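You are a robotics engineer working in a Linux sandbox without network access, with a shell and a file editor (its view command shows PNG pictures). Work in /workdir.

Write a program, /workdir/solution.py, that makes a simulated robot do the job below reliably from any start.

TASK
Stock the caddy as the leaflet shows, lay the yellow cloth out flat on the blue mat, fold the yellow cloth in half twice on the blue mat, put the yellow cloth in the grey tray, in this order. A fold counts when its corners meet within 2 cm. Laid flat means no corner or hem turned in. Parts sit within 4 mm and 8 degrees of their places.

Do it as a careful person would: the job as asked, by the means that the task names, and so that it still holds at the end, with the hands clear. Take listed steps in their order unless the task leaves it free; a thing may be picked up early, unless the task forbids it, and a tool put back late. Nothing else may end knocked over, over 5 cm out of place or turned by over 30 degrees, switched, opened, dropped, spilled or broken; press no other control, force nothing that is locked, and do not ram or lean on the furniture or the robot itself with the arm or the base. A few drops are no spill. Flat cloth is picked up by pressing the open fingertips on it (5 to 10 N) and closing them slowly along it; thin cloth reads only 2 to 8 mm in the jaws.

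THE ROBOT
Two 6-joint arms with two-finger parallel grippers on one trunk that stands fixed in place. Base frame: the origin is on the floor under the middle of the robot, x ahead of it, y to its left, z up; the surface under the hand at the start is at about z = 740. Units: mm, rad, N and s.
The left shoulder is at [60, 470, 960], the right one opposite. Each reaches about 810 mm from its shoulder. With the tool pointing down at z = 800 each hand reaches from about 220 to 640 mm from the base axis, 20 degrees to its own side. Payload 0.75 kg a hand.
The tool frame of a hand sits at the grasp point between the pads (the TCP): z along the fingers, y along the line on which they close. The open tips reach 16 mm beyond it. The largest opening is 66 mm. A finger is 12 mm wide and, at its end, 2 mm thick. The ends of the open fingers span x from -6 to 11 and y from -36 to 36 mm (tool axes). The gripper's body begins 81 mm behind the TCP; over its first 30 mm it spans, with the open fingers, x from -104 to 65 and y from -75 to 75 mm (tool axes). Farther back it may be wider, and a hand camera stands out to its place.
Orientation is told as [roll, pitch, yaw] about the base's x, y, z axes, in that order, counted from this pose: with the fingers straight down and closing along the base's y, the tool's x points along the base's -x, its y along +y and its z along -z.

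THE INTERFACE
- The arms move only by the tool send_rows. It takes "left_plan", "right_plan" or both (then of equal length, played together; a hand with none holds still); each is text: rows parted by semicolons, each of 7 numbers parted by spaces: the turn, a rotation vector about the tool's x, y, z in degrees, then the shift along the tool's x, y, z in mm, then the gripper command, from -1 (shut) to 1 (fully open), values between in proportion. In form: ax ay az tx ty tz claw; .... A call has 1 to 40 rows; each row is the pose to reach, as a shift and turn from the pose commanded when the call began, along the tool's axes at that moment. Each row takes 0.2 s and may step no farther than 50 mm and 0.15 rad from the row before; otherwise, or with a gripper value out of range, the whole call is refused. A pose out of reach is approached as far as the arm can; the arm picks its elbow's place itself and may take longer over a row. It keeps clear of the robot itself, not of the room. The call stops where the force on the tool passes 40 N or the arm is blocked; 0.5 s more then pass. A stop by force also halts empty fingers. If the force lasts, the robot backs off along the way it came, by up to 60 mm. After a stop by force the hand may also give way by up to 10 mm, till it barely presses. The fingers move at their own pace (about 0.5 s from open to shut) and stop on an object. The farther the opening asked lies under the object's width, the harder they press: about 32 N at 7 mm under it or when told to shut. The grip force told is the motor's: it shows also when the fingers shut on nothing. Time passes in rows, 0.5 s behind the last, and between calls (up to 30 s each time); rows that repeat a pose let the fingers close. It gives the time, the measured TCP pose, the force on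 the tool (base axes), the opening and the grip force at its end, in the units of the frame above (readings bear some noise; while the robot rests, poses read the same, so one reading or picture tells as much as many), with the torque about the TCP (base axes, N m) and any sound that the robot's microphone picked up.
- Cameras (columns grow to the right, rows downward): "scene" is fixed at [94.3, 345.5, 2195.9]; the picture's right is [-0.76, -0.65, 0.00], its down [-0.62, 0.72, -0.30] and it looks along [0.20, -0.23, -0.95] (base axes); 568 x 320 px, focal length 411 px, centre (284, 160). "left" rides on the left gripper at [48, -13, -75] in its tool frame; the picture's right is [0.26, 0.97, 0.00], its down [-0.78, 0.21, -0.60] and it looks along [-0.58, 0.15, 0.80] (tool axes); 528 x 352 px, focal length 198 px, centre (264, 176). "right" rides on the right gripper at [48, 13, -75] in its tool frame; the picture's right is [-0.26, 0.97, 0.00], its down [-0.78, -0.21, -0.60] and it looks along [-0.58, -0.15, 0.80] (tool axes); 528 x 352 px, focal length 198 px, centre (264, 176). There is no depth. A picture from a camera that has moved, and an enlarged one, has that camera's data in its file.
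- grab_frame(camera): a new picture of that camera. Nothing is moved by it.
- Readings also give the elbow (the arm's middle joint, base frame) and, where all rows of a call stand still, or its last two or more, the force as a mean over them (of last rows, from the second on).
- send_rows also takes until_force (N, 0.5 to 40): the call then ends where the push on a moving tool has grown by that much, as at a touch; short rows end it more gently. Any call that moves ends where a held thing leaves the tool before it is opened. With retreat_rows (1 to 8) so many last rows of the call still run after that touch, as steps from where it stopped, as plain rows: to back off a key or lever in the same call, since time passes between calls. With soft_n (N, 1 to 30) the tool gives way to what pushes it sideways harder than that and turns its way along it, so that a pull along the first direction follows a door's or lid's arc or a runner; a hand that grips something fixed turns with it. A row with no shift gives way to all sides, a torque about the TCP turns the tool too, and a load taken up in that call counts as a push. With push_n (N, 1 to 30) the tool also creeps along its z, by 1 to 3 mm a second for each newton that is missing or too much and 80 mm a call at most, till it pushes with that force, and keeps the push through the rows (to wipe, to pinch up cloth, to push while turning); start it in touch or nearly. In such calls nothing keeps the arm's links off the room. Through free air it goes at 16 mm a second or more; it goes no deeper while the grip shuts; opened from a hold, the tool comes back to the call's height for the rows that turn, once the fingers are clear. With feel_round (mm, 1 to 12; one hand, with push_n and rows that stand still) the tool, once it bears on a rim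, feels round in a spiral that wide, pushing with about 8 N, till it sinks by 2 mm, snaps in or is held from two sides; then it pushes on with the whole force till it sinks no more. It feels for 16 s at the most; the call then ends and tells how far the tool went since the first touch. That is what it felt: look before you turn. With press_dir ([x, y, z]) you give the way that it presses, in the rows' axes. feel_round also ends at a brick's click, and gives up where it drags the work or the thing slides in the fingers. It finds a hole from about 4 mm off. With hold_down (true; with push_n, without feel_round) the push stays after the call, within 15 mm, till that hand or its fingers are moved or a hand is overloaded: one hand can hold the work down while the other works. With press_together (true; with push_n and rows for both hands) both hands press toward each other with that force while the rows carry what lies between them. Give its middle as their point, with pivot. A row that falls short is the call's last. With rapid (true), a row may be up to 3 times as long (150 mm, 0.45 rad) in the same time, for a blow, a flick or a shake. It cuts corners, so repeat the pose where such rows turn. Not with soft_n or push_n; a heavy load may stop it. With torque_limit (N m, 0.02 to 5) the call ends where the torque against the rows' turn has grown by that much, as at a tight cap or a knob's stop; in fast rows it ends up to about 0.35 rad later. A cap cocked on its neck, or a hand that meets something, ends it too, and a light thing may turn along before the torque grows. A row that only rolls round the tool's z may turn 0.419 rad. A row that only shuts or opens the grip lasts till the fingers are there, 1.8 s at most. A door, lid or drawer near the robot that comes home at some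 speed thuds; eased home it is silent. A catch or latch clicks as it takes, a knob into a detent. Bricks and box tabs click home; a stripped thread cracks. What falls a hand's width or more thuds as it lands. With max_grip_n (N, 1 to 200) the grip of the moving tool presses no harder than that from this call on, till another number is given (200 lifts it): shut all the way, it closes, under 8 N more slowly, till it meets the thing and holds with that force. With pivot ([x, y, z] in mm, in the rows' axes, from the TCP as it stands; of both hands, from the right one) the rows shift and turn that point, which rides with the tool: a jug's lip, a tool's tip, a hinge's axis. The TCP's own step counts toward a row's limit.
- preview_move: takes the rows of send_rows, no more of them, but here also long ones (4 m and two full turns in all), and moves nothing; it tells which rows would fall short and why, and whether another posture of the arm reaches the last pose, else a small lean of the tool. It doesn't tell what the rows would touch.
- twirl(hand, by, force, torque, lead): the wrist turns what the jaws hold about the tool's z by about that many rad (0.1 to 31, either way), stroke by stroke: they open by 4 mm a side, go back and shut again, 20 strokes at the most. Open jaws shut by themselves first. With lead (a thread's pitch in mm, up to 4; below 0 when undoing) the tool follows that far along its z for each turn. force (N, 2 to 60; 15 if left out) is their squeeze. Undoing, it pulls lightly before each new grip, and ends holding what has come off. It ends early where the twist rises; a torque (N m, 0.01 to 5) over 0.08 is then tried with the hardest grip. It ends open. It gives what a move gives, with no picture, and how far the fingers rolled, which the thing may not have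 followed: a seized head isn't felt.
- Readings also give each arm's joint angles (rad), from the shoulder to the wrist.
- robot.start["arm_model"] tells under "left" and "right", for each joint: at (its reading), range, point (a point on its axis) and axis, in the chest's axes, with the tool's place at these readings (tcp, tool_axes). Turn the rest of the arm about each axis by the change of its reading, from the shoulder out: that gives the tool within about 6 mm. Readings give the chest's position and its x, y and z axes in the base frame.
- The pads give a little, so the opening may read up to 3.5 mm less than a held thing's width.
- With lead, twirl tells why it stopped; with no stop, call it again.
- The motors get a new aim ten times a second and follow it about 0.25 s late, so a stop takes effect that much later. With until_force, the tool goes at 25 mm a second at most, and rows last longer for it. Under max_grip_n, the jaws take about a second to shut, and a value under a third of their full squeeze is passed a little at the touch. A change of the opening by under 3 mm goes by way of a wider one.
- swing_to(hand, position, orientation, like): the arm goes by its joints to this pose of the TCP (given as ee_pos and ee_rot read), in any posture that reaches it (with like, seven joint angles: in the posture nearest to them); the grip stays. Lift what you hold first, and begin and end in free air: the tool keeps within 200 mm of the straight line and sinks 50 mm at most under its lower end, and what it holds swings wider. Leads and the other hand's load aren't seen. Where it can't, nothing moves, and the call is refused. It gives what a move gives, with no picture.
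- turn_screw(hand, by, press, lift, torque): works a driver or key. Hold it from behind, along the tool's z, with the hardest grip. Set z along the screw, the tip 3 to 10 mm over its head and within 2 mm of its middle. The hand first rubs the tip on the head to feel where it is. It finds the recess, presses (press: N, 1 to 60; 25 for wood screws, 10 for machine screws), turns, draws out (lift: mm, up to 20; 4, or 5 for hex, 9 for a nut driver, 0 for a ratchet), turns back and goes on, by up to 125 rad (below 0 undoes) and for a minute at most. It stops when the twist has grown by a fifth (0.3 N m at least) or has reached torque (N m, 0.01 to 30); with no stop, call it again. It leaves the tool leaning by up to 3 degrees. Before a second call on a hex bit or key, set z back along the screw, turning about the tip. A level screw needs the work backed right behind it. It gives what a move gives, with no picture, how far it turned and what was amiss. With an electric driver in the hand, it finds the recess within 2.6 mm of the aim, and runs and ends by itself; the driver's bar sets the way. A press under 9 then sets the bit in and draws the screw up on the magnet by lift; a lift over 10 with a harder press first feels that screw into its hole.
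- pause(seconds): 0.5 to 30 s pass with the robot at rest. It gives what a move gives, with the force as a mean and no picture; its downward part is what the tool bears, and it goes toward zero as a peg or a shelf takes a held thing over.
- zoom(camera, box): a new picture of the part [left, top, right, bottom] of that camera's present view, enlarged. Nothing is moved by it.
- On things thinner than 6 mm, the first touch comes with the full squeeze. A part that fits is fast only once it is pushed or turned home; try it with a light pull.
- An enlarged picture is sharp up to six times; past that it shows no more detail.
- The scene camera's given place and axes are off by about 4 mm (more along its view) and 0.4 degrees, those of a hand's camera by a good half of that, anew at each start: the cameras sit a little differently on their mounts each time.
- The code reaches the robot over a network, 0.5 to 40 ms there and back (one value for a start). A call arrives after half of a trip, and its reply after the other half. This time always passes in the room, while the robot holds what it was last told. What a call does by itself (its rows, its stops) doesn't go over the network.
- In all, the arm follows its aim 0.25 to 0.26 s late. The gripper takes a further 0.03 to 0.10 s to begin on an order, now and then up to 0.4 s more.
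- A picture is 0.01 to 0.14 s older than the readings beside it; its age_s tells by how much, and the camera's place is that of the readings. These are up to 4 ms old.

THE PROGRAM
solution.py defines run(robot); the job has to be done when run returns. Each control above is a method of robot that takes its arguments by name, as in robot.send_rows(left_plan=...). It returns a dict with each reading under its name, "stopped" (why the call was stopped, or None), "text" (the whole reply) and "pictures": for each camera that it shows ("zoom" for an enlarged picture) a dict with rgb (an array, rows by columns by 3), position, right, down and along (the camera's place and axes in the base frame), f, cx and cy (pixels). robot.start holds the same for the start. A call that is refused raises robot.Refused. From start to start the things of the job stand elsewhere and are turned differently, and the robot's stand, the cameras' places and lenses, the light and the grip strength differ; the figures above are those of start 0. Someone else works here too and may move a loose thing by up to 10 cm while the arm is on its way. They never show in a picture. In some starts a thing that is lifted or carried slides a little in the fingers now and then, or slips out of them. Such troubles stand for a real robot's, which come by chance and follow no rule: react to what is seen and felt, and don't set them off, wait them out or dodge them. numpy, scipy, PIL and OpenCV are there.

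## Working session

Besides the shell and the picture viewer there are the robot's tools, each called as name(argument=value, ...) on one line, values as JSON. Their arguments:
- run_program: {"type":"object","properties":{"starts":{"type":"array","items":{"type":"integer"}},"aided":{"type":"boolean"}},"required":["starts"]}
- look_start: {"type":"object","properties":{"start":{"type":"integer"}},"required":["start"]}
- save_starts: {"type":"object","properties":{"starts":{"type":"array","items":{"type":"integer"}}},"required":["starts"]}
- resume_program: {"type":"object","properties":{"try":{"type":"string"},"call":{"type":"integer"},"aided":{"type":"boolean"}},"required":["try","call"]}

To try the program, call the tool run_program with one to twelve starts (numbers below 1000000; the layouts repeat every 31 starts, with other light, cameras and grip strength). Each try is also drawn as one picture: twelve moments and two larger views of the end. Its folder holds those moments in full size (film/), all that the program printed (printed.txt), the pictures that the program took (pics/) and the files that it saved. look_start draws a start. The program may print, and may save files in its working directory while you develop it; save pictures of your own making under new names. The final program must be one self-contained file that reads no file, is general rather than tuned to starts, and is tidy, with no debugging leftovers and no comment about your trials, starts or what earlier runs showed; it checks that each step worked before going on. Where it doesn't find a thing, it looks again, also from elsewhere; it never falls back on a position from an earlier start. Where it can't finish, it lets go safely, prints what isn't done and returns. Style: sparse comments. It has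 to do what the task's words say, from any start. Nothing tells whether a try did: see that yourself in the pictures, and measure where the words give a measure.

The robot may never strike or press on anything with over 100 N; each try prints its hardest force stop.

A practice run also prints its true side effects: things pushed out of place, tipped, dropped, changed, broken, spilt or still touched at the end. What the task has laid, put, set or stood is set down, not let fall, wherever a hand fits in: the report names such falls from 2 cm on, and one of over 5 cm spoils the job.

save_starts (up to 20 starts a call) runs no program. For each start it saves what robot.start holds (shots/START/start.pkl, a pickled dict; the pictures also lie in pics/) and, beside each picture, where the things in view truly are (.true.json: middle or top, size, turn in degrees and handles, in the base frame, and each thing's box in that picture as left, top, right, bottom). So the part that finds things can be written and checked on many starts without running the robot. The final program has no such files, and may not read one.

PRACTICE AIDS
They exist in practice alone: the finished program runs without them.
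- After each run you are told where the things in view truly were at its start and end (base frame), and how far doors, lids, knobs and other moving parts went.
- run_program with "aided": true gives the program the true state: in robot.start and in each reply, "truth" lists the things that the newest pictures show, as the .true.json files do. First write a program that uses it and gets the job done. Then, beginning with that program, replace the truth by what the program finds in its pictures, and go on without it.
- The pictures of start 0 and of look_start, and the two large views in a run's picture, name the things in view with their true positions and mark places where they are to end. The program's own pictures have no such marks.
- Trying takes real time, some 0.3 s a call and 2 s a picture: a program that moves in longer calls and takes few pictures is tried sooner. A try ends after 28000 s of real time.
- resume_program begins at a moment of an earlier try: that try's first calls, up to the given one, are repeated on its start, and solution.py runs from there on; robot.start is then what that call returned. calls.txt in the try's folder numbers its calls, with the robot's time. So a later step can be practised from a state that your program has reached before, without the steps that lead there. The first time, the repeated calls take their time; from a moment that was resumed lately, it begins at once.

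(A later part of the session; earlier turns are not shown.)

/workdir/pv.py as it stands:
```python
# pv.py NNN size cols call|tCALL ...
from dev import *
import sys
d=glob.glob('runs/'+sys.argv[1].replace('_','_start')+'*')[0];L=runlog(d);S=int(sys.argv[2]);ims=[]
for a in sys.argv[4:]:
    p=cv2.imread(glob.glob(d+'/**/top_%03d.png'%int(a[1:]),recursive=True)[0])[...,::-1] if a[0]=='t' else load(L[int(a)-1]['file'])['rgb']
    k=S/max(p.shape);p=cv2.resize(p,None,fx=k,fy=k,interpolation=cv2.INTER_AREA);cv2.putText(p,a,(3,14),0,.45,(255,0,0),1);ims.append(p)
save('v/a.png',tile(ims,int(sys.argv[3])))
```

```bash
cd /workdir && cat src/core.py
```

```text
"""Stock the cleaning caddy, then spread, fold and tray the yellow cloth."""
import contextlib
import functools
import itertools
import re

import cv2
import numpy as np
from scipy.spatial import cKDTree
from scipy.spatial.transform import Rotation

HANDS = ('left', 'right')
UP = np.array([0., 0., 1.])
TABLE = 740.
MAT_TOP = TABLE + 2
OPEN = 66.
TIP = 16.


class Failed(Exception):
    pass


# ---------------------------------------------------------------- geometry

def norm(v):
    return np.linalg.norm(v, axis=-1)


def unit(v):
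    v = np.asarray(v, float)
    return v / (norm(v)[..., None] + 1e-12)


def at(xy, z):
    return np.array([xy[0], xy[1], z], float)


def heading(v):
    return np.arctan2(v[1], v[0])


def toward(angle):
    return np.array([np.cos(angle), np.sin(angle)])


def perp(v):
    return np.array([-v[1], v[0]])


def wrap(angle, period=2 * np.pi):
    return (angle + period / 2) % period - period / 2


def rot(x, y=None, z=None):
    return cv2.Rodrigues(np.array(x if y is None else [x, y, z], float))[0]


def rotvec(R):
    return Rotation.from_matrix(R).as_rotvec()


def pose(p=(0, 0, 0), R=np.eye(3)):
    T = np.eye(4)
    T[:3, :3], T[:3, 3] = R, p
    return T


def nudge(x):
    return pose(x[:3], rot(x[3:6]))


def inv(T):
    return pose(-T[:3, :3].T @ T[:3, 3], T[:3, :3].T)


def apply(T, X):
    return np.asarray(X, float) @ T[:3, :3].T + T[:3, 3]


def shifted(T, d):
    return pose(T[:3, 3] + d, T[:3, :3])


def drawn_back(T, distance):
    return shifted(T, -distance * T[:3, 2])


def blend(A, B, t):
    turn = rotvec(A[:3, :3].T @ B[:3, :3])
    return pose(A[:3, 3] + t * (B[:3, 3] - A[:3, 3]), A[:3, :3] @ rot(t * turn))


def resampled(poses, count):
    places = np.arange(1, count) * (len(poses) - 1) / count
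    return [blend(poses[int(t)], poses[int(t) + 1], t % 1) for t in places] + poses[-1:]


def leaning(p, yaw, lean):
    """Tool at p, its jaws closing level and across yaw, its fingers leaning toward yaw."""
    return pose(p, rot(0, 0, yaw) @ rot(0, -lean, 0) @ DOWN)


def tips(T):
    return T[:3, 3] + TIP * T[:3, 2]


def camera_pose(picture):
    axes = np.array([picture['right'], picture['down'], picture['along']]).T
    return pose(picture['position'], Rotation.from_matrix(axes).as_matrix())


# ---------------------------------------------------------------- arms

UPPER = np.array([59.55, 0., 300.])
FORE = 300.
WRIST = 199.8
FLANGE = np.array([[0., 0., 1.], [0., 1., 0.], [-1., 0., 0.]])
DOWN = np.diag([-1., 1., -1.])
REACH = 590.
STIFFNESS = np.array([43., 265., 227., 78., 37., 10.])
FRICTION = np.array([.002, .011, .008, .001, .003, .001])


def block(low, high, counts):
    """Points through a solid between two rectangles, each given as (z, x0, x1, y0, y1)."""
    u, v, w = (g.ravel() for g in np.meshgrid(*[np.linspace(0, 1, n) for n in counts]))
    z, x0, x1, y0, y1 = np.outer(low, 1 - w) + np.outer(high, w)
    return np.c_[x0 + u * (x1 - x0), y0 + v * (y1 - y0), z]


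@functools.lru_cache(None)
def hand_shape(side, gap):
    """Convex pieces of a hand in its tool frame; the first two are the fingers' ends."""
    g, cam = gap / 2, -13 if side == 'left' else 13
    end = block((TIP, -6, 6, g, g + 2), (-45, -29, 29, g + 5, g + 27), (4, 2, 7))
    root = block((-45, -29, 29, g + 5, g + 27), (-72, -24, 24, g + 5, g + 28), (4, 2, 3))
    return [end, end * [1, -1, 1], root, root * [1, -1, 1],
            block((-72, -22, 22, -75, 75), (-97, -22, 22, -75, 75), (4, 11, 2)),
            block((-73, 22, 66, cam - 11, cam + 11), (-96, 22, 66, cam - 11, cam + 11), (4, 3, 2)),
            block((-103, -105, -28, -24, 24), (-148, -105, -28, -24, 24), (6, 4, 3)),
            block((-97, -30, 30, -28, 28), (-225, -30, 30, -32, 32), (3, 3, 6))]


class Arm:
    """Kinematics of one arm, as its motors read it and as it truly stands."""

    def __init__(self, side, model, chest):
        self.side = side
        self.shoulder = np.array(model['point'][1]) + np.round(chest)
        self.limits = np.delete(np.array(model['range']), 2, 0)
        self.error = np.zeros(21)
        self.mount = None
        self.read = self.aim = self.goal = None
        self.gap = self.opening = OPEN
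        self.way = np.zeros(6)
        self.trim = np.zeros(6)
        self.adrift = False

    def elbow(self, q):
        return self.shoulder + rot(0, 0, q[0]) @ rot(0, q[1], 0) @ UPPER

    def forward(self, q):
        R = rot(0, 0, q[0]) @ rot(0, q[1], 0)
        p = self.shoulder + R @ UPPER
        R = R @ rot(0, q[2] - np.pi / 2, 0) @ rot(q[3], 0, 0)
        p = p + R[:, 0] * FORE
        R = R @ rot(0, q[4], 0) @ rot(q[5], 0, 0)
        return pose(p + R[:, 0] * WRIST, R @ FLANGE)

    def joints(self, T):
        w = T[:3, 3] - WRIST * T[:3, 2] - self.shoulder
        upper = norm(UPPER)
        d = np.clip(norm(w), 50, upper + FORE - 1)
        slope = np.arctan2(norm(w[:2]), w[2])
        a = slope - np.arccos((upper ** 2 + d * d - FORE ** 2) / (2 * upper * d))
        b = slope + np.arccos((FORE ** 2 + d * d - upper ** 2) / (2 * FORE * d))
        a -= np.arctan2(UPPER[0], UPPER[2])
        M = (rot(0, 0, heading(w)) @ rot(0, b - np.pi / 2, 0)).T @ T[:3, :3] @ FLANGE.T
        return np.array([heading(w), a, b - a, np.arctan2(M[1, 0], -M[2, 0]),
                         np.arccos(np.clip(M[0, 0], -1, 1)), np.arctan2(M[0, 1], M[0, 2])])

    def reaches(self, T):
        q, spare = self.joints(T), [.15, .08, .15, .15, .15, .15]
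        return (norm(T[:3, 3] - WRIST * T[:3, 2] - self.shoulder) < REACH + 3 and q[4] > .15 and abs(q[3]) < 1.9
                and (q > self.limits[:, 0] + spare).all() and (q < self.limits[:, 1] - spare).all())

    def true_pose(self, q, error=None):
        e = self.error if error is None else error
        base = pose(self.shoulder) @ nudge(e[6:12]) @ pose(-self.shoulder)
        bend = e[12:15] * np.sin([q[1] + .2, q[1] + q[2], q[1] + q[2] + q[4]])
        return base @ self.forward(q + e[:6] + [0, bend[0], bend[1], 0, bend[2], 0])

    def camera_on_tool(self, error=None):
        e = self.error if error is None else error
        return self.mount @ nudge(e[15:21])

    def joints_for(self, T):
        guess = T
        for _ in range(4):
            q = self.joints(guess)
            guess = self.forward(q) @ inv(self.true_pose(q)) @ T
        return self.joints(guess)

    @property
    def q(self):
        return self.joints(self.read)

    @property
    def tool(self):
        return self.true_pose(self.q)

    def shape(self, T, gap, links=4):
        """Convex pieces of the hand and of so many links behind it, in the base frame."""
        q = self.joints(T)
        pieces = [apply(T, piece) for piece in hand_shape(self.side, round(gap))]
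        chain = [T[:3, 3] - WRIST * T[:3, 2], self.elbow(q),
                 self.shoulder + rot(0, 0, q[0]) @ rot(0, q[1], 0) @ (UPPER * UP),
                 self.shoulder, at(self.shoulder, TABLE + 60)]
        for a, b, r in zip(chain, chain[1:], (32, 45, 35, 75)[:links]):
            along, across = unit(b - a), at(perp(toward(q[0])), 0)
            frame = pose(a, np.c_[np.cross(across, along), across, along])
            pieces.append(apply(frame, block((-20, -r, r, -r - 14, r + 14),
                                             (norm(b - a) + 20, -r, r, -r - 14, r + 14), (2, 3, 7))))
        return pieces

    def lead(self, q, way):
        """How far the motors must aim past q to beat gravity and friction."""
        out = np.sin(q[1] + .2)
        sag = np.array([0, -.007 - .016 * out, -.008 * np.sin(q[1] + q[2]), 0, 0, 0])
        return sag + way * FRICTION * [1, .5 + out, 1, 1, 1, 1] + self.trim

    def bend_for(self, q, force):
        """How far the motors must aim past q for the fingertips to press down with this force."""
        rise = np.array([tips(self.forward(q + d))[2] for d in np.eye(6) * 1e-3]) - tips(self.forward(q))[2]
        return -force * rise / STIFFNESS

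    def aim_for(self, q, before, force=0.):
        self.way = np.clip(self.way + (q - before) / .003, -1, 1)
        return self.forward(q + self.lead(q, self.way) + (self.bend_for(q, force) if force else 0))

    @property
    def grips(self):
        return self.gap > self.opening + .5

    def bearing(self, p):
        return heading(np.asarray(p)[:2] - self.shoulder[:2])

    def pointing(self, p, yaw=None, lean=0., length=WRIST):
        """Tool at p, fingers down, leaning outward by at least `lean` and as far as reach needs."""
        b = self.bearing(p)
        R = rot(0, 0, b if yaw is None else yaw) @ DOWN
        axis = at(-perp(toward(b)), 0)
        while lean < 1.2 and norm(p - length * (rot(lean * axis) @ R)[:, 2] - self.shoulder) > REACH:
            lean += .01
        return pose(p, rot(lean * axis) @ R)

    def tips_at(self, p, yaw=None, lean=0.):
        """As pointing, for the point between the fingertips."""
        T = self.pointing(p, yaw, lean, WRIST + TIP)
        return shifted(T, -TIP * T[:3, 2])

    def route(self, A, B):
        """A straight way from A to B on which the wrist stays within its range."""
        qa, qb = self.joints(A), self.joints(B)
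        n = int(max(norm(B[:3, 3] - A[:3, 3]) / 40, abs(qb - qa).max() / .22)) + 1
        return [self.within_reach(pose(blend(A, B, t)[:3, 3], self.forward(qa + t * (qb - qa))[:3, :3]))
                for t in np.arange(1, n) / n] + [B]

    def within_reach(self, T):
        w = T[:3, 3] - WRIST * T[:3, 2] - self.shoulder
        return shifted(T, -unit(w * [1, 1, 0]) * max(0, norm(w) - REACH))


class Body:
    """The robot's controls in terms of true tool poses."""

    def __init__(self, robot):
        self.robot = robot
        start = robot.start
        self.arms = {h: Arm(h, start['arm_model'][h], start['chest position']) for h in HANDS}
        self.left, self.right = self.arms['left'], self.arms['right']
        self.take(start)
        for arm in self.arms.values():
            arm.aim = arm.goal = arm.read
            arm.mount = inv(arm.read) @ camera_pose(start['pictures'][arm.side])

    def take(self, reply):
        self.reply = reply
        for h, arm in self.arms.items():
            R = Rotation.from_euler('xyz', reply[h + '_ee_rot']).as_matrix() @ DOWN
            arm.read = pose(reply[h + '_ee_pos'], R)
            arm.gap = reply[h + '_finger_gap']
            arm.force = np.array(reply.get(h + '_mean force', reply[h + '_contact_force']))

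    def swing(self, arm, T):
        """Go by the joints, which also tells anew what pose is commanded."""
        q = arm.joints_for(T)
        arm.way = np.sign(q - arm.q)
        arm.trim[:] = 0
        aim = arm.forward(q + arm.lead(q, arm.way))
        sign = -1 if arm.side == 'left' else 1
        self.take(self.robot.swing_to(
            hand=arm.side, position=aim[:3, 3].tolist(),
            orientation=Rotation.from_matrix(aim[:3, :3] @ DOWN).as_euler('xyz').tolist(),
            like=np.insert(q * [sign, 1, 1, sign, 1, sign], 2, 0).tolist()))
        arm.aim, arm.goal, arm.adrift = aim, T, False

    def play(self, rows, rapid=False):
        """rows: for each arm a list of (aimed pose, opening). True if all of them ran."""
        gripping = [arm for arm in rows if arm.grips and rows[arm][-1][1] <= arm.opening]
        while all(rows.values()):
            rows, plans = self.within_limits(rows, 3 if rapid else 1), {'rapid': True} if rapid else {}
            for arm, steps in rows.items():
                lines = []
                for T, opening in steps[:40]:
                    D = inv(arm.aim) @ T
                    numbers = [*np.degrees(rotvec(D[:3, :3])), *D[:3, 3], 2 * opening / OPEN - 1]
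                    lines.append(' '.join('%.3f' % v for v in numbers))
                plans[arm.side + '_plan'] = '; '.join(lines)
            self.take(self.robot.send_rows(**plans))
            stopped = self.reply['stopped']
            slip = re.search(r'row (\d+).*left the tool', stopped or '')
            short = re.search(r'out of reach.*?row (\d+)', self.reply['text'])
            done = int((slip or short or [0, 40])[1])
            for arm, steps in rows.items():
                arm.aim, arm.opening = steps[:done][-1]
                if stopped or arm.side + ' hand out of reach' in self.reply['text']:
                    arm.aim, arm.adrift = arm.read, True
            if short or stopped and not (slip and all(arm.grips for arm in gripping)):
                note('CUT', stopped or self.reply['text'][short.start() - 12:][:190])
                for arm in rows:
                    arm.goal = arm.tool
                return False
            rows = {arm: steps[done:] for arm, steps in rows.items()}
        return True

    def follow(self, paths, speed=150., opening=None, rest=0):
        """Lead the arms together through their lists of poses."""
        count = max(len(path) for path in paths.values())
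        paths = {arm: resampled([arm.goal, *path], count) for arm, path in paths.items()}
        rows = {arm: [] for arm in paths}
        last = {arm: (arm.goal, arm.q) for arm in paths}
        for k in range(count):
            moves = [inv(last[arm][0]) @ path[k] for arm, path in paths.items()]
            n = max(max(norm(D[:3, 3]) / (.2 * speed), norm(rotvec(D[:3, :3])) / .12) for D in moves)
            n = max(1, int(np.ceil(n)))
            for arm, path in paths.items():
                begin, before = last[arm]
                for i in range(1, n + 1):
                    q = arm.joints_for(blend(begin, path[k], i / n))
                    rows[arm].append(arm.aim_for(q, before))
                    before = q
                last[arm] = path[k], before
        for arm, aims in rows.items():
            arm.goal = paths[arm][-1]
            rows[arm] = [(T, arm.opening if opening is None else opening) for T in aims + aims[-1:] * rest]
        return self.play(rows)

    @staticmethod
    def within_limits(rows, scale):
        fine = {arm: [(arm.aim, arm.opening)] for arm in rows}
        for row in zip(*rows.values()):
            steps = [inv(fine[arm][-1][0]) @ T for arm, (T, _) in zip(rows, row)]
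            n = 1 + int(max(max(norm(D[:3, 3]) / 49, norm(rotvec(D[:3, :3])) / .145) for D in steps) / scale)
            for arm, (T, opening) in zip(rows, row):
                begin = fine[arm][-1][0]
                fine[arm] += [(blend(begin, T, i / n), opening) for i in range(1, n + 1)]
        return {arm: steps[1:] for arm, steps in fine.items()}

    def move(self, arm, *poses, **options):
        return self.follow({arm: poses}, **options)

    def correct(self, *arms, share=1.):
        """From now on, make up for what these arms, free in the air, miss their goals by."""
        for arm in arms:
            arm.trim = np.clip(arm.trim + share * (arm.joints_for(arm.goal) - arm.q), -.04, .04)

    def jaws(self, arms, opening, steps=1, sink=0.):
        """Open or shut in even steps; rows that also move the hand keep an even pace."""
        shares = np.arange(1, steps + 1) / steps
        return self.play({arm: [(shifted(arm.aim, -sink * t * UP), arm.opening + t * (opening - arm.opening))
                                for t in [*shares, 1]] for arm in arms})

    def press(self, stages):
        """stages: for each arm a list of (pose, downward force, opening), a row each."""
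        rows = {arm: [] for arm in stages}
        for arm, steps in stages.items():
            before = arm.joints_for(arm.goal)
            for arm.goal, force, opening in steps:
                q = arm.joints_for(arm.goal)
                rows[arm].append((arm.aim_for(q, before, force), opening))
                before = q
        return self.play(rows)
```

```bash
cd /workdir && sed -n 283,343p src/cloth.py; python pv.py 097 400 4 t42 21 22 30 31 33 34 t48 t61 59 60 t80
```

```text
            body.jaws(plan, 0, 3, sink=1.)
        for arm in plan:
            arm.goal = shifted(arm.goal, (arm.tool[2, 3] - arm.goal[2, 3]) * UP)
        note('nipped', [arm.gap for arm in plan], [(tips(arm.tool) - tips(plan[arm][1])).round().tolist() for arm in plan], [a.force.round().tolist() for a in plan])

    def pinch(self, plan, tolerance):
        """Take the cloth at the planned grips and lift it a little. True if every hand caught it."""
        self.travel_all({arm: way[0] for arm, way in above(plan, 55).items()}, opening=OPEN)
        if not all(self.unmoved(arm, grip, tolerance) for arm, (grip, _) in plan.items()):
            return False
        self.nip(plan)
        down = {arm: [shifted(arm.goal, 4 * UP)] for arm in plan}
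        if self.holding(plan):
            self.body.follow({arm: [shifted(arm.goal, 20 * UP)] for arm in plan}, speed=80)
            if self.holding(plan):
                return True
        note('MISSED', [arm.gap for arm in plan])
        self.body.follow(down, speed=80)
        self.release(plan)
        return False

    @staticmethod
    def holding(arms):
        return all(arm.grips and arm.gap < 20 for arm in arms)

    def release(self, arms):
        self.body.jaws(arms, 56, 2, sink=-4.)
        self.body.follow({arm: [arm.within_reach(shifted(arm.goal, 45 * UP))] for arm in arms}, speed=90)

    def stroke(self, shape, corner, outward, deep):
        """Pin the cloth with one fingertip, that deep within a corner, while the other brushes out over it."""
        reach = min(deep + 8, OPEN)
        plan = self.plan_pinch([Grip(shape, corner + (reach / 2 - deep) * outward, [perp(outward)], reach, .3, .06 * reach * outward)])
        for arm, (_, T) in (plan or {}).items():
            slide = T[:3, 1] * np.sign(T[:2, 1] @ outward) * (reach / 2 - 2)
            self.travel_all({arm: shifted(T, 35 * UP - slide)}, opening=4)
            self.body.correct(arm)
            self.body.move(arm, shifted(T, 2 * UP - slide), speed=60)
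            self.body.press({arm: [(shifted(arm.goal, 1.2 * t * slide), 7, 4 + t * (reach - 4))
                                   for t in np.clip(np.arange(-3, 10) / 8, 0, 1)]})
            note('stroked', tips(arm.tool) - tips(arm.goal), arm.force, arm.gap)
            self.body.move(arm, arm.within_reach(shifted(T, 40 * UP)), speed=90)

    def trace(self, arms, way, rows):
        """Lead the fingertips through rows of (ahead along `way`, apart, height, tilt, downward force, opening)."""
        spots = {arm: tips(arm.goal)[:2] for arm in arms}
        middle = np.mean(list(spots.values()), 0)
        paths = {arm: [at(p + row[0] * way + row[1] * unit(p - middle), MAT_TOP + row[2]) for row in rows]
                 for arm, p in spots.items()}
        ways = self.steer(paths, {arm: [tilted(arm.goal, way, row[3]) for row in rows] for arm in arms}, 12)
        if not self.body.press({arm: [(T, *row[4:]) for T, row in zip(ways[arm], rows)] for arm in arms}):
            self.release(arms)

    def settle(self, arms, way):
        """Let go of a hem that lies as it was picked up, and press flat what the jaws have raised."""
        rows = [(-1, 0, 18, 0, 0, 0), *((-2, 0, 11 + o / 14, 0, 0, o) for o in (0, 0, 28, 56, 56)), (-2, 0, 50, 0, 0, 56)]
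        for ahead, apart in ((-4, 0), (11, 8)):
            rows += [(ahead, apart, z, 0, force, 4) for z, force in (
                (50, 0), (46, 0), (32, 0), (20, 0), (10, 0), (2, 5), (2, 10), (2, 10), (20, 0), (45, 0))]
        self.trace(arms, way, rows)
```

View /workdir/v/a.png

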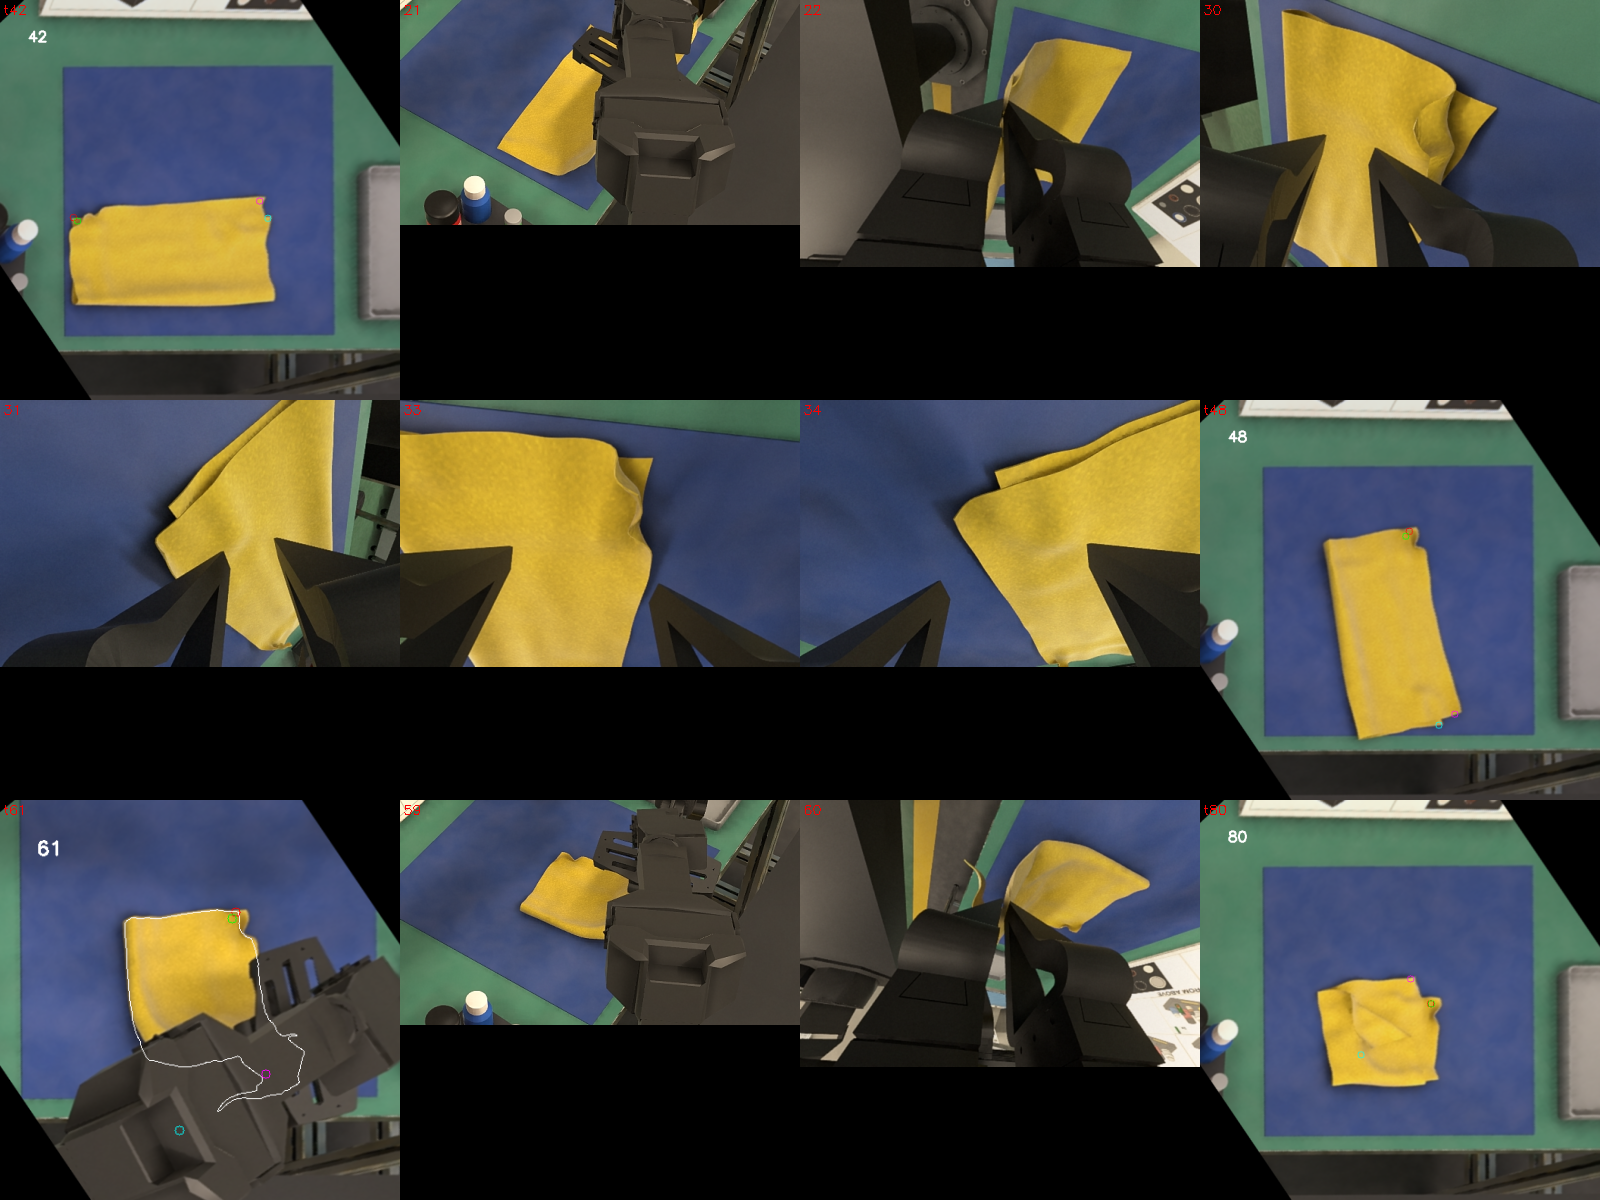

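```bash
cd /workdir && grep -E "tips|corners|distances|=====" runs/096*/notes.txt | cut -c1-200 | head -20; python pv.py 097 500 3 t23 t27 25 26 27 t65
```

```text
[13] up tips [[310, 118, 765], [291, -111, 762]] C [[544, 154, 743], [316, 140, 761], [292, -130, 761], [539, -120, 761]]
[14] mid tips [[313, 123, 859], [306, -104, 858]] C [[458, 173, 741], [317, 144, 854], [306, -122, 857], [463, -99, 762]]
[17] corners [[457.0, 174.0], [469.0, -105.0]] guess [[ 452.  148.] [ 446. -134.]] 168 [0, 1]
[18] mid tips [[380, 146, 822], [389, -83, 821]] C [[480, 177, 741], [384, 167, 817], [389, -100, 820], [452, -94, 762]]
[21] corners [[480.0, 178.0], [457.0, -98.0]] guess [[ 457.  174.] [ 469. -105.]] 57 [0]
[22] end tips [[434, 146, 767], [442, -80, 767]] C [[482, 177, 741], [437, 167, 763], [442, -97, 766], [452, -95, 762]]
[26] open tips [[432, 145, 756], [442, -79, 754]] C [[482, 177, 741], [429, 171, 756], [446, -97, 757], [457, -102, 753]]
[29] let go tips [[442, 148, 801], [452, -80, 801]] C [[482, 177, 741], [442, 166, 763], [459, -93, 760], [459, -103, 749]]
[36] ===== fold1 3d [281.  46. 260.  15.] xy [281.  41. 260.  10.] diag [272. 270.] sides [122. 286. 135. 276.] ang [108. 112. 110. 138.] area 198.51
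[39] turned tips [[426, 131, 770], [408, -64, 744]] C [[482, 177, 741], [442, 166, 762], [462, -95, 758], [460, -103, 745]]
[40] turned tips [[386, 102, 768], [472, -71, 744]] C [[434, 175, 741], [403, 147, 763], [532, -71, 758], [538, -79, 745]]
[41] turned tips [[369, 107, 747], [498, -89, 758]] C [[416, 158, 743], [395, 142, 756], [559, -78, 759], [562, -88, 747]]
[47] ===== turned 3d [284.  27. 270.  16.] xy [284.  13. 270.  11.] diag [274. 281.] sides [126. 294. 126. 284.] ang [ 98. 113. 106. 118.] area 199.12
```

View /workdir/v/a.png

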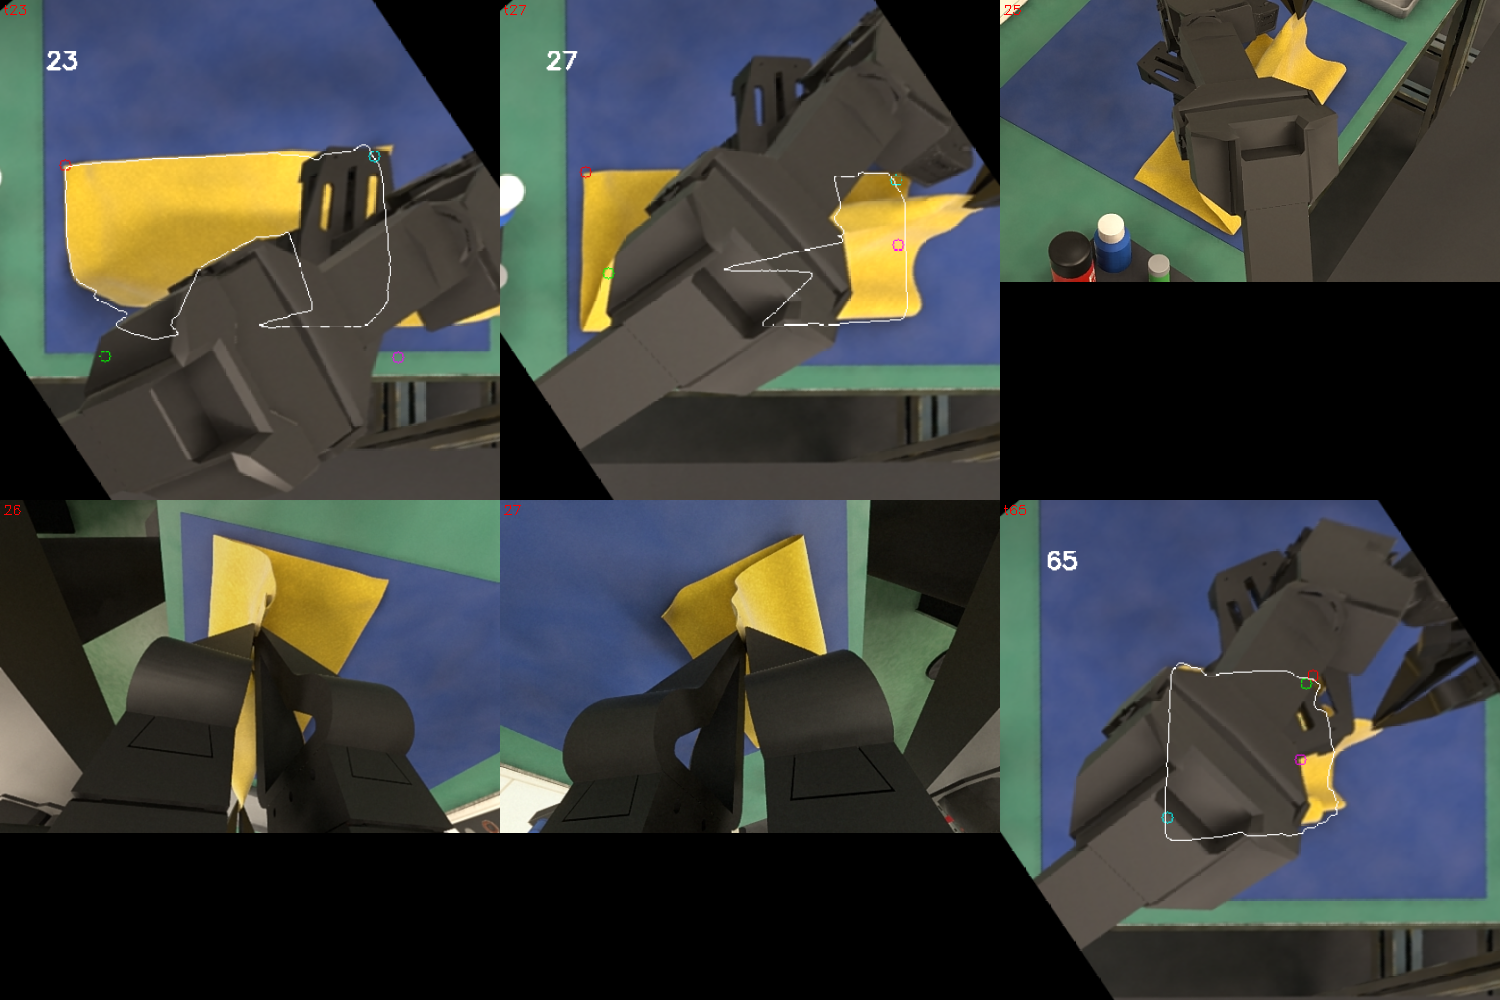

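```bash
cd /workdir && grep -h -A1 "layers" runs/09[01]*/notes.txt | grep -E "layers|PUT" | tr '\n' ' ' | cut -c1-1500; echo; grep -n "def read\|def project\|def look\|def zoom\|GROUND =" -A6 src/vision.py | head -70; cat ed.py; cat src/exp26.py; cat src/job.py
```

```text
[372] layers 1.70 7 178 224 [474] layers 3.00 0 132 224 [579] layers 2.50 0 175 224 [566] layers 2.60 0 178 228 [383] layers 1.50 0 160 225 [491] layers 2.40 0 175 224 [432] layers 1.80 0 136 225 [340] layers 2.40 0 183 225 [579] layers 2.60 0 225 225 [471] layers 2.20 0 153 224 [685] layers 2.10 0 178 225 [399] layers 10.20 0 167 225 [399] PUT BACK [421] layers 1.80 0 183 224 [418] layers 3.40 0 200 224 

6:GROUND = BENCH | MAT
7-
8-
9-def colour_classes(rgb):
10-    logs = np.log(rgb + 8)
11-    a, b = logs[..., 0] - logs[..., 1], logs[..., 2] - logs[..., 1]
12-    light = rgb.mean(-1)
--
67:    def project(self, X):
68-        return self.pixels(apply(inv(self.pose()), X))
69-
70-    def on_plane(self, uv, z):
71-        C = self.pose()
72-        d = (np.asarray(uv, float) + .5 - self.centre) / self.f
73-        d = d @ C[:3, :2].T + C[:3, 2]
--
76:    def read(self, image, uv):
77-        """The image at these pixels, 0 outside it."""
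78-        flat = np.clip(uv, -9, 9000).astype(np.float32).reshape(-1, 2)
79-        rows = np.resize(flat, (-(-len(flat) // 4096), 4096, 2))
80-        out = cv2.remap(image, rows, None, cv2.INTER_LINEAR if image.dtype == np.float32 else cv2.INTER_NEAREST)
81-        return out.reshape(-1, *image.shape[2:])[:len(flat)].reshape(uv.shape[:-1] + image.shape[2:])
82-
--
388:    def look(self, camera):
389-        return View(self, camera, self.body.robot.grab_frame(camera=camera)['pictures'][camera])
390-
391:    def zoom(self, camera, points):
392-        """An enlarged picture that holds these points."""
393-        arm, whole = self.body.arms.get(camera), self.body.robot.start['pictures'][camera]
394-        C = arm.tool @ arm.camera_on_tool() if arm else camera_pose(whole) @ nudge(self.x[SCENE])
395-        size = np.array(whole['rgb'].shape[1::-1])
396-        X = apply(inv(C), points)
397-        uv = np.clip(X[:, :2] / np.maximum(X[:, 2:], 1) * whole['f'] + size / 2, 0, size)
def sub(f,*pairs):
    f='/workdir/src/'+f+'.py';s=open(f).read()
    for a,b in zip(pairs[::2],pairs[1::2]):
        assert s.count(a)==1,(s.count(a),a)
        s=s.replace(a,b)
    open(f,'w').write(s)
def redef(f,name,new):
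    """replace the def/class that begins with `name` (with its indent)"""
    f='/workdir/src/'+f+'.py';L=open(f).read().split('\n')
    k=[i for i,l in enumerate(L) if l.startswith(name)];assert len(k)==1,(name,k)
    i=k[0];ind=len(name)-len(name.lstrip());j=i+1
    while j<len(L) and (not L[j].strip() or len(L[j])-len(L[j].lstrip())>ind): j+=1
    while not L[j-1].strip(): j-=1
    L[i:j]=new.strip('\n').split('\n') if new else []
    open(f,'w').write('\n'.join(L))
BASE=dict(rounds=10,lag1=0,lag2=4,mode='A',wing=21,modes='BBBEEA')
def closeups(f,s,ks,tag):
    a=f.body.right
    for k in ks:
        p=s.quad[k];out=unit(turned(DIAGONALS[k],s.angle));q=p-22*out;b=a.bearing(q)
        f.travel(a,a.tips_at(at(q,MAT_TOP+95),b+np.clip(wrap(heading(-out)-b),-2.2,2.2)),opening=OPEN);v=f.world.zoom('right',at(q,MAT_TOP)+ring(8)*68)
        keep(close=tag,spot=q,cam=v.pose(),out=out,C=corners(f.world),points=s.points,gain=f.world.gains['right'])
def worst(w,n):
    C=corners(w);return np.sort(norm((C-np.roll(C,1,0))[:,:2]))[n]
def cycle(f,w,s):
    s=f.flatten(s);rep(w,s,'flat');vary();note('DO',PAR['mode']+str(PAR['wing']))
    for fn,tag,a,ks,n in ((f.first_fold,'fold1',250,[2,3],1),(f.second_fold,'fold2',185,[3],3)):
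        for extra in (0,5,9):
            fn(s,extra);s=f.see();rep(w,s,tag)
            if s.area<a*a: break
        closeups(f,s,ks,tag);f.held=list(s.quad[:2] if n==1 else s.quad[:3])
        if worst(w,n)>(15 if n==1 else 24): return s
    c=f.into_tray(s,np.array([-1,0]));s=f.see(w.tray.xy+[0,100]);rep(w,s,'tray');note('in',w.tray.beyond(s.points).max(),s.middle-w.tray.xy)
    closeups(f,s,[(unit(s.quad-s.middle)@(perp(c)-c)).argmax()],'tray')
    return s
@logged
def run(robot):
    PAR.update(BASE);np.random.seed(int(abs(robot.start['left_ee_pos'][0]*977+robot.start['right_ee_pos'][1]*131)));ch=np.random.choice
    b=Body(robot);w=World(b);k=Stocker(b,w)
    k.survey()
    for p in w.parts:
        note('==',p.name,b.reply['time_s']);k.stock(p)
    k.park(b.left);k.calibrate(b.right);k.seek(w.tray);dump(w)
    f=Folder(b,w);s=f.see(w.mat.xy+[100,-200],380)
    while b.reply['time_s']<1150:
        note('===== flatten',b.reply['time_s'])
        s=cycle(f,w,s)


# ---------------------------------------------------------------- looking round

HIGH = TABLE + 290


class Worker:
    def __init__(self, body, world):
        self.body, self.world = body, world

    def room(self, arm, T, gap, ignore=()):
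        """The least distance of hand, forearm and load, at this pose, from the other things."""
        X = arm.shape(T, gap, 1)
        X += [apply(T @ p.local(), p.hull(16)) for p in self.world.parts if p.holder is arm and p not in ignore]
        return self.world.clearance(np.vstack(X), ignore)

    def way_to(self, arm, T):
        """Up, across above whatever stands between, and down to T."""
        A = arm.goal
        for z in np.arange(max(min(A[2, 3], T[2, 3]), TABLE + 50), HIGH + 200, 25):
            up, over = (arm.within_reach(shifted(P, max(0, z - P[2, 3]) * UP)) for P in (A, T))
            way = [up] + arm.route(up, over)
            if z > HIGH or all(self.room(arm, P, OPEN) > 16 for P in way[1:-1]):
                return way + [T]
        return arm.route(A, T)

    def travel_all(self, poses, **options):
        for arm in poses:
            arm.trim *= .5
        self.body.follow({arm: self.way_to(arm, T) for arm, T in poses.items()}, **{'speed': 230., **options})
        for arm in poses:
            if arm.adrift and arm.goal[2, 3] > TABLE + 150:
                with contextlib.suppress(self.body.robot.Refused):
                    self.body.swing(arm, arm.goal)

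    def travel(self, arm, T, **options):
        self.travel_all({arm: T}, rest=1, **options)

    def park(self, arm):
        self.travel(arm, arm.pointing(at(arm.shoulder[:2] * [1, 1.35] + [270, 0], HIGH)))

    def find_mat(self):
        mat = self.world.mat
        if not (self.locate(mat, [self.world.look('scene')])
                or any(self.locate(mat, self.sweep(self.body.left, [station])[:1])
                       for station in ((-.9, 500, 0), (-.7, 420, .8), (-1.1, 420, -.8)))):
            raise Failed('the blue mat was not found')

    def calibrate(self, arm):
        """Look at the mat in several postures to learn how arm and camera truly stand."""
        world, views, fitted = self.world, [], 0
        out = toward(arm.bearing(world.mat.xy))
        distance = norm(world.mat.xy - arm.shoulder[:2])
        for back, aside, z, spin, lean in ((90, 110, 300, -1.3, -.1), (170, 0, 400, 0, -.2),
                                           (90, -110, 300, 1.3, -.1), (260, 0, 220, 0, .25)):
            p = at(arm.shoulder[:2] + out * min(distance - back, 500) + perp(out) * aside, TABLE + z)
            self.travel(arm, arm.pointing(p, arm.bearing(p) + spin, lean), opening=OPEN)
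            views.append(world.look(arm.side))
            fitted += bool(world.fit(views[-1], world.mat))
        if fitted < 2:
            raise Failed('the %s hand camera does not find the mat' % arm.side)
        return views

    def sweep(self, arm, stations):
        views = []
        for bearing, distance, spin in stations:
            bearing, spin = np.sign(arm.shoulder[1]) * np.array([bearing, spin])
            p = at(arm.shoulder[:2] + toward(bearing) * distance, HIGH + 20)
            self.travel(arm, arm.pointing(p, bearing + spin))
            views += [self.world.look(arm.side)]
        return views + [self.overview()]

    def overview(self):
        return self.world.zoom('scene', block((TABLE, 230, 800, -120, 640), (TABLE + 120, 230, 800, -120, 640), (2, 2, 2)))

    def locate(self, thing, views, near=None):
        world = self.world
        before = thing.base, world.x.copy(), world.P.copy()
        if world.search(thing, views, near):
            if isinstance(thing, Leaflet) or any([world.fit(view, thing, .45) for view in views]):
                return True
        thing.base, world.x[:], world.P = before
        return False

    def seek(self, thing):
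        """Look for a thing from more and more places."""
        views = []
        for stations in ([(-.9, 470, 0), (-.1, 400, 0)], [(-.5, 560, .9), (-1.1, 300, -.6), (.2, 500, -1)]):
            views += self.sweep(self.body.right if thing is self.world.tray else self.body.left, stations)
            if self.locate(thing, views):
                return views
        raise Failed('the %s was not found' % thing.name)

    def refresh(self, views, *others):
        """Follow whatever has been moved since it was last seen."""
        world = self.world
        for thing in world.things[3:]:
            if thing.base is not None and not (thing.holder or thing.stocked or thing in others) \
                    and world.gone(thing, views):
                note('GONE', thing.name)
                self.locate(thing, views, thing.xy)
        for part in world.parts:
            if part.stocked:
                world.put(part, pose(world.caddy.seat(part)))

    def survey(self):
        body, world = self.body, self.world
        for arm in body.arms.values():
            body.swing(arm, arm.tool)
        self.park(body.right)
        self.find_mat()
        views = self.calibrate(body.left)
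        views = self.sweep(body.left, [(-.5, 520, .3), (0, 480, -.4), (0, 250, -.3)]) + views + [world.look('scene')]
        world.fit(views[-1], world.mat)
        for thing in world.things[1:]:
            if not self.locate(thing, views) and thing is not world.tray:
                self.seek(thing)
        return views  # DEV
```

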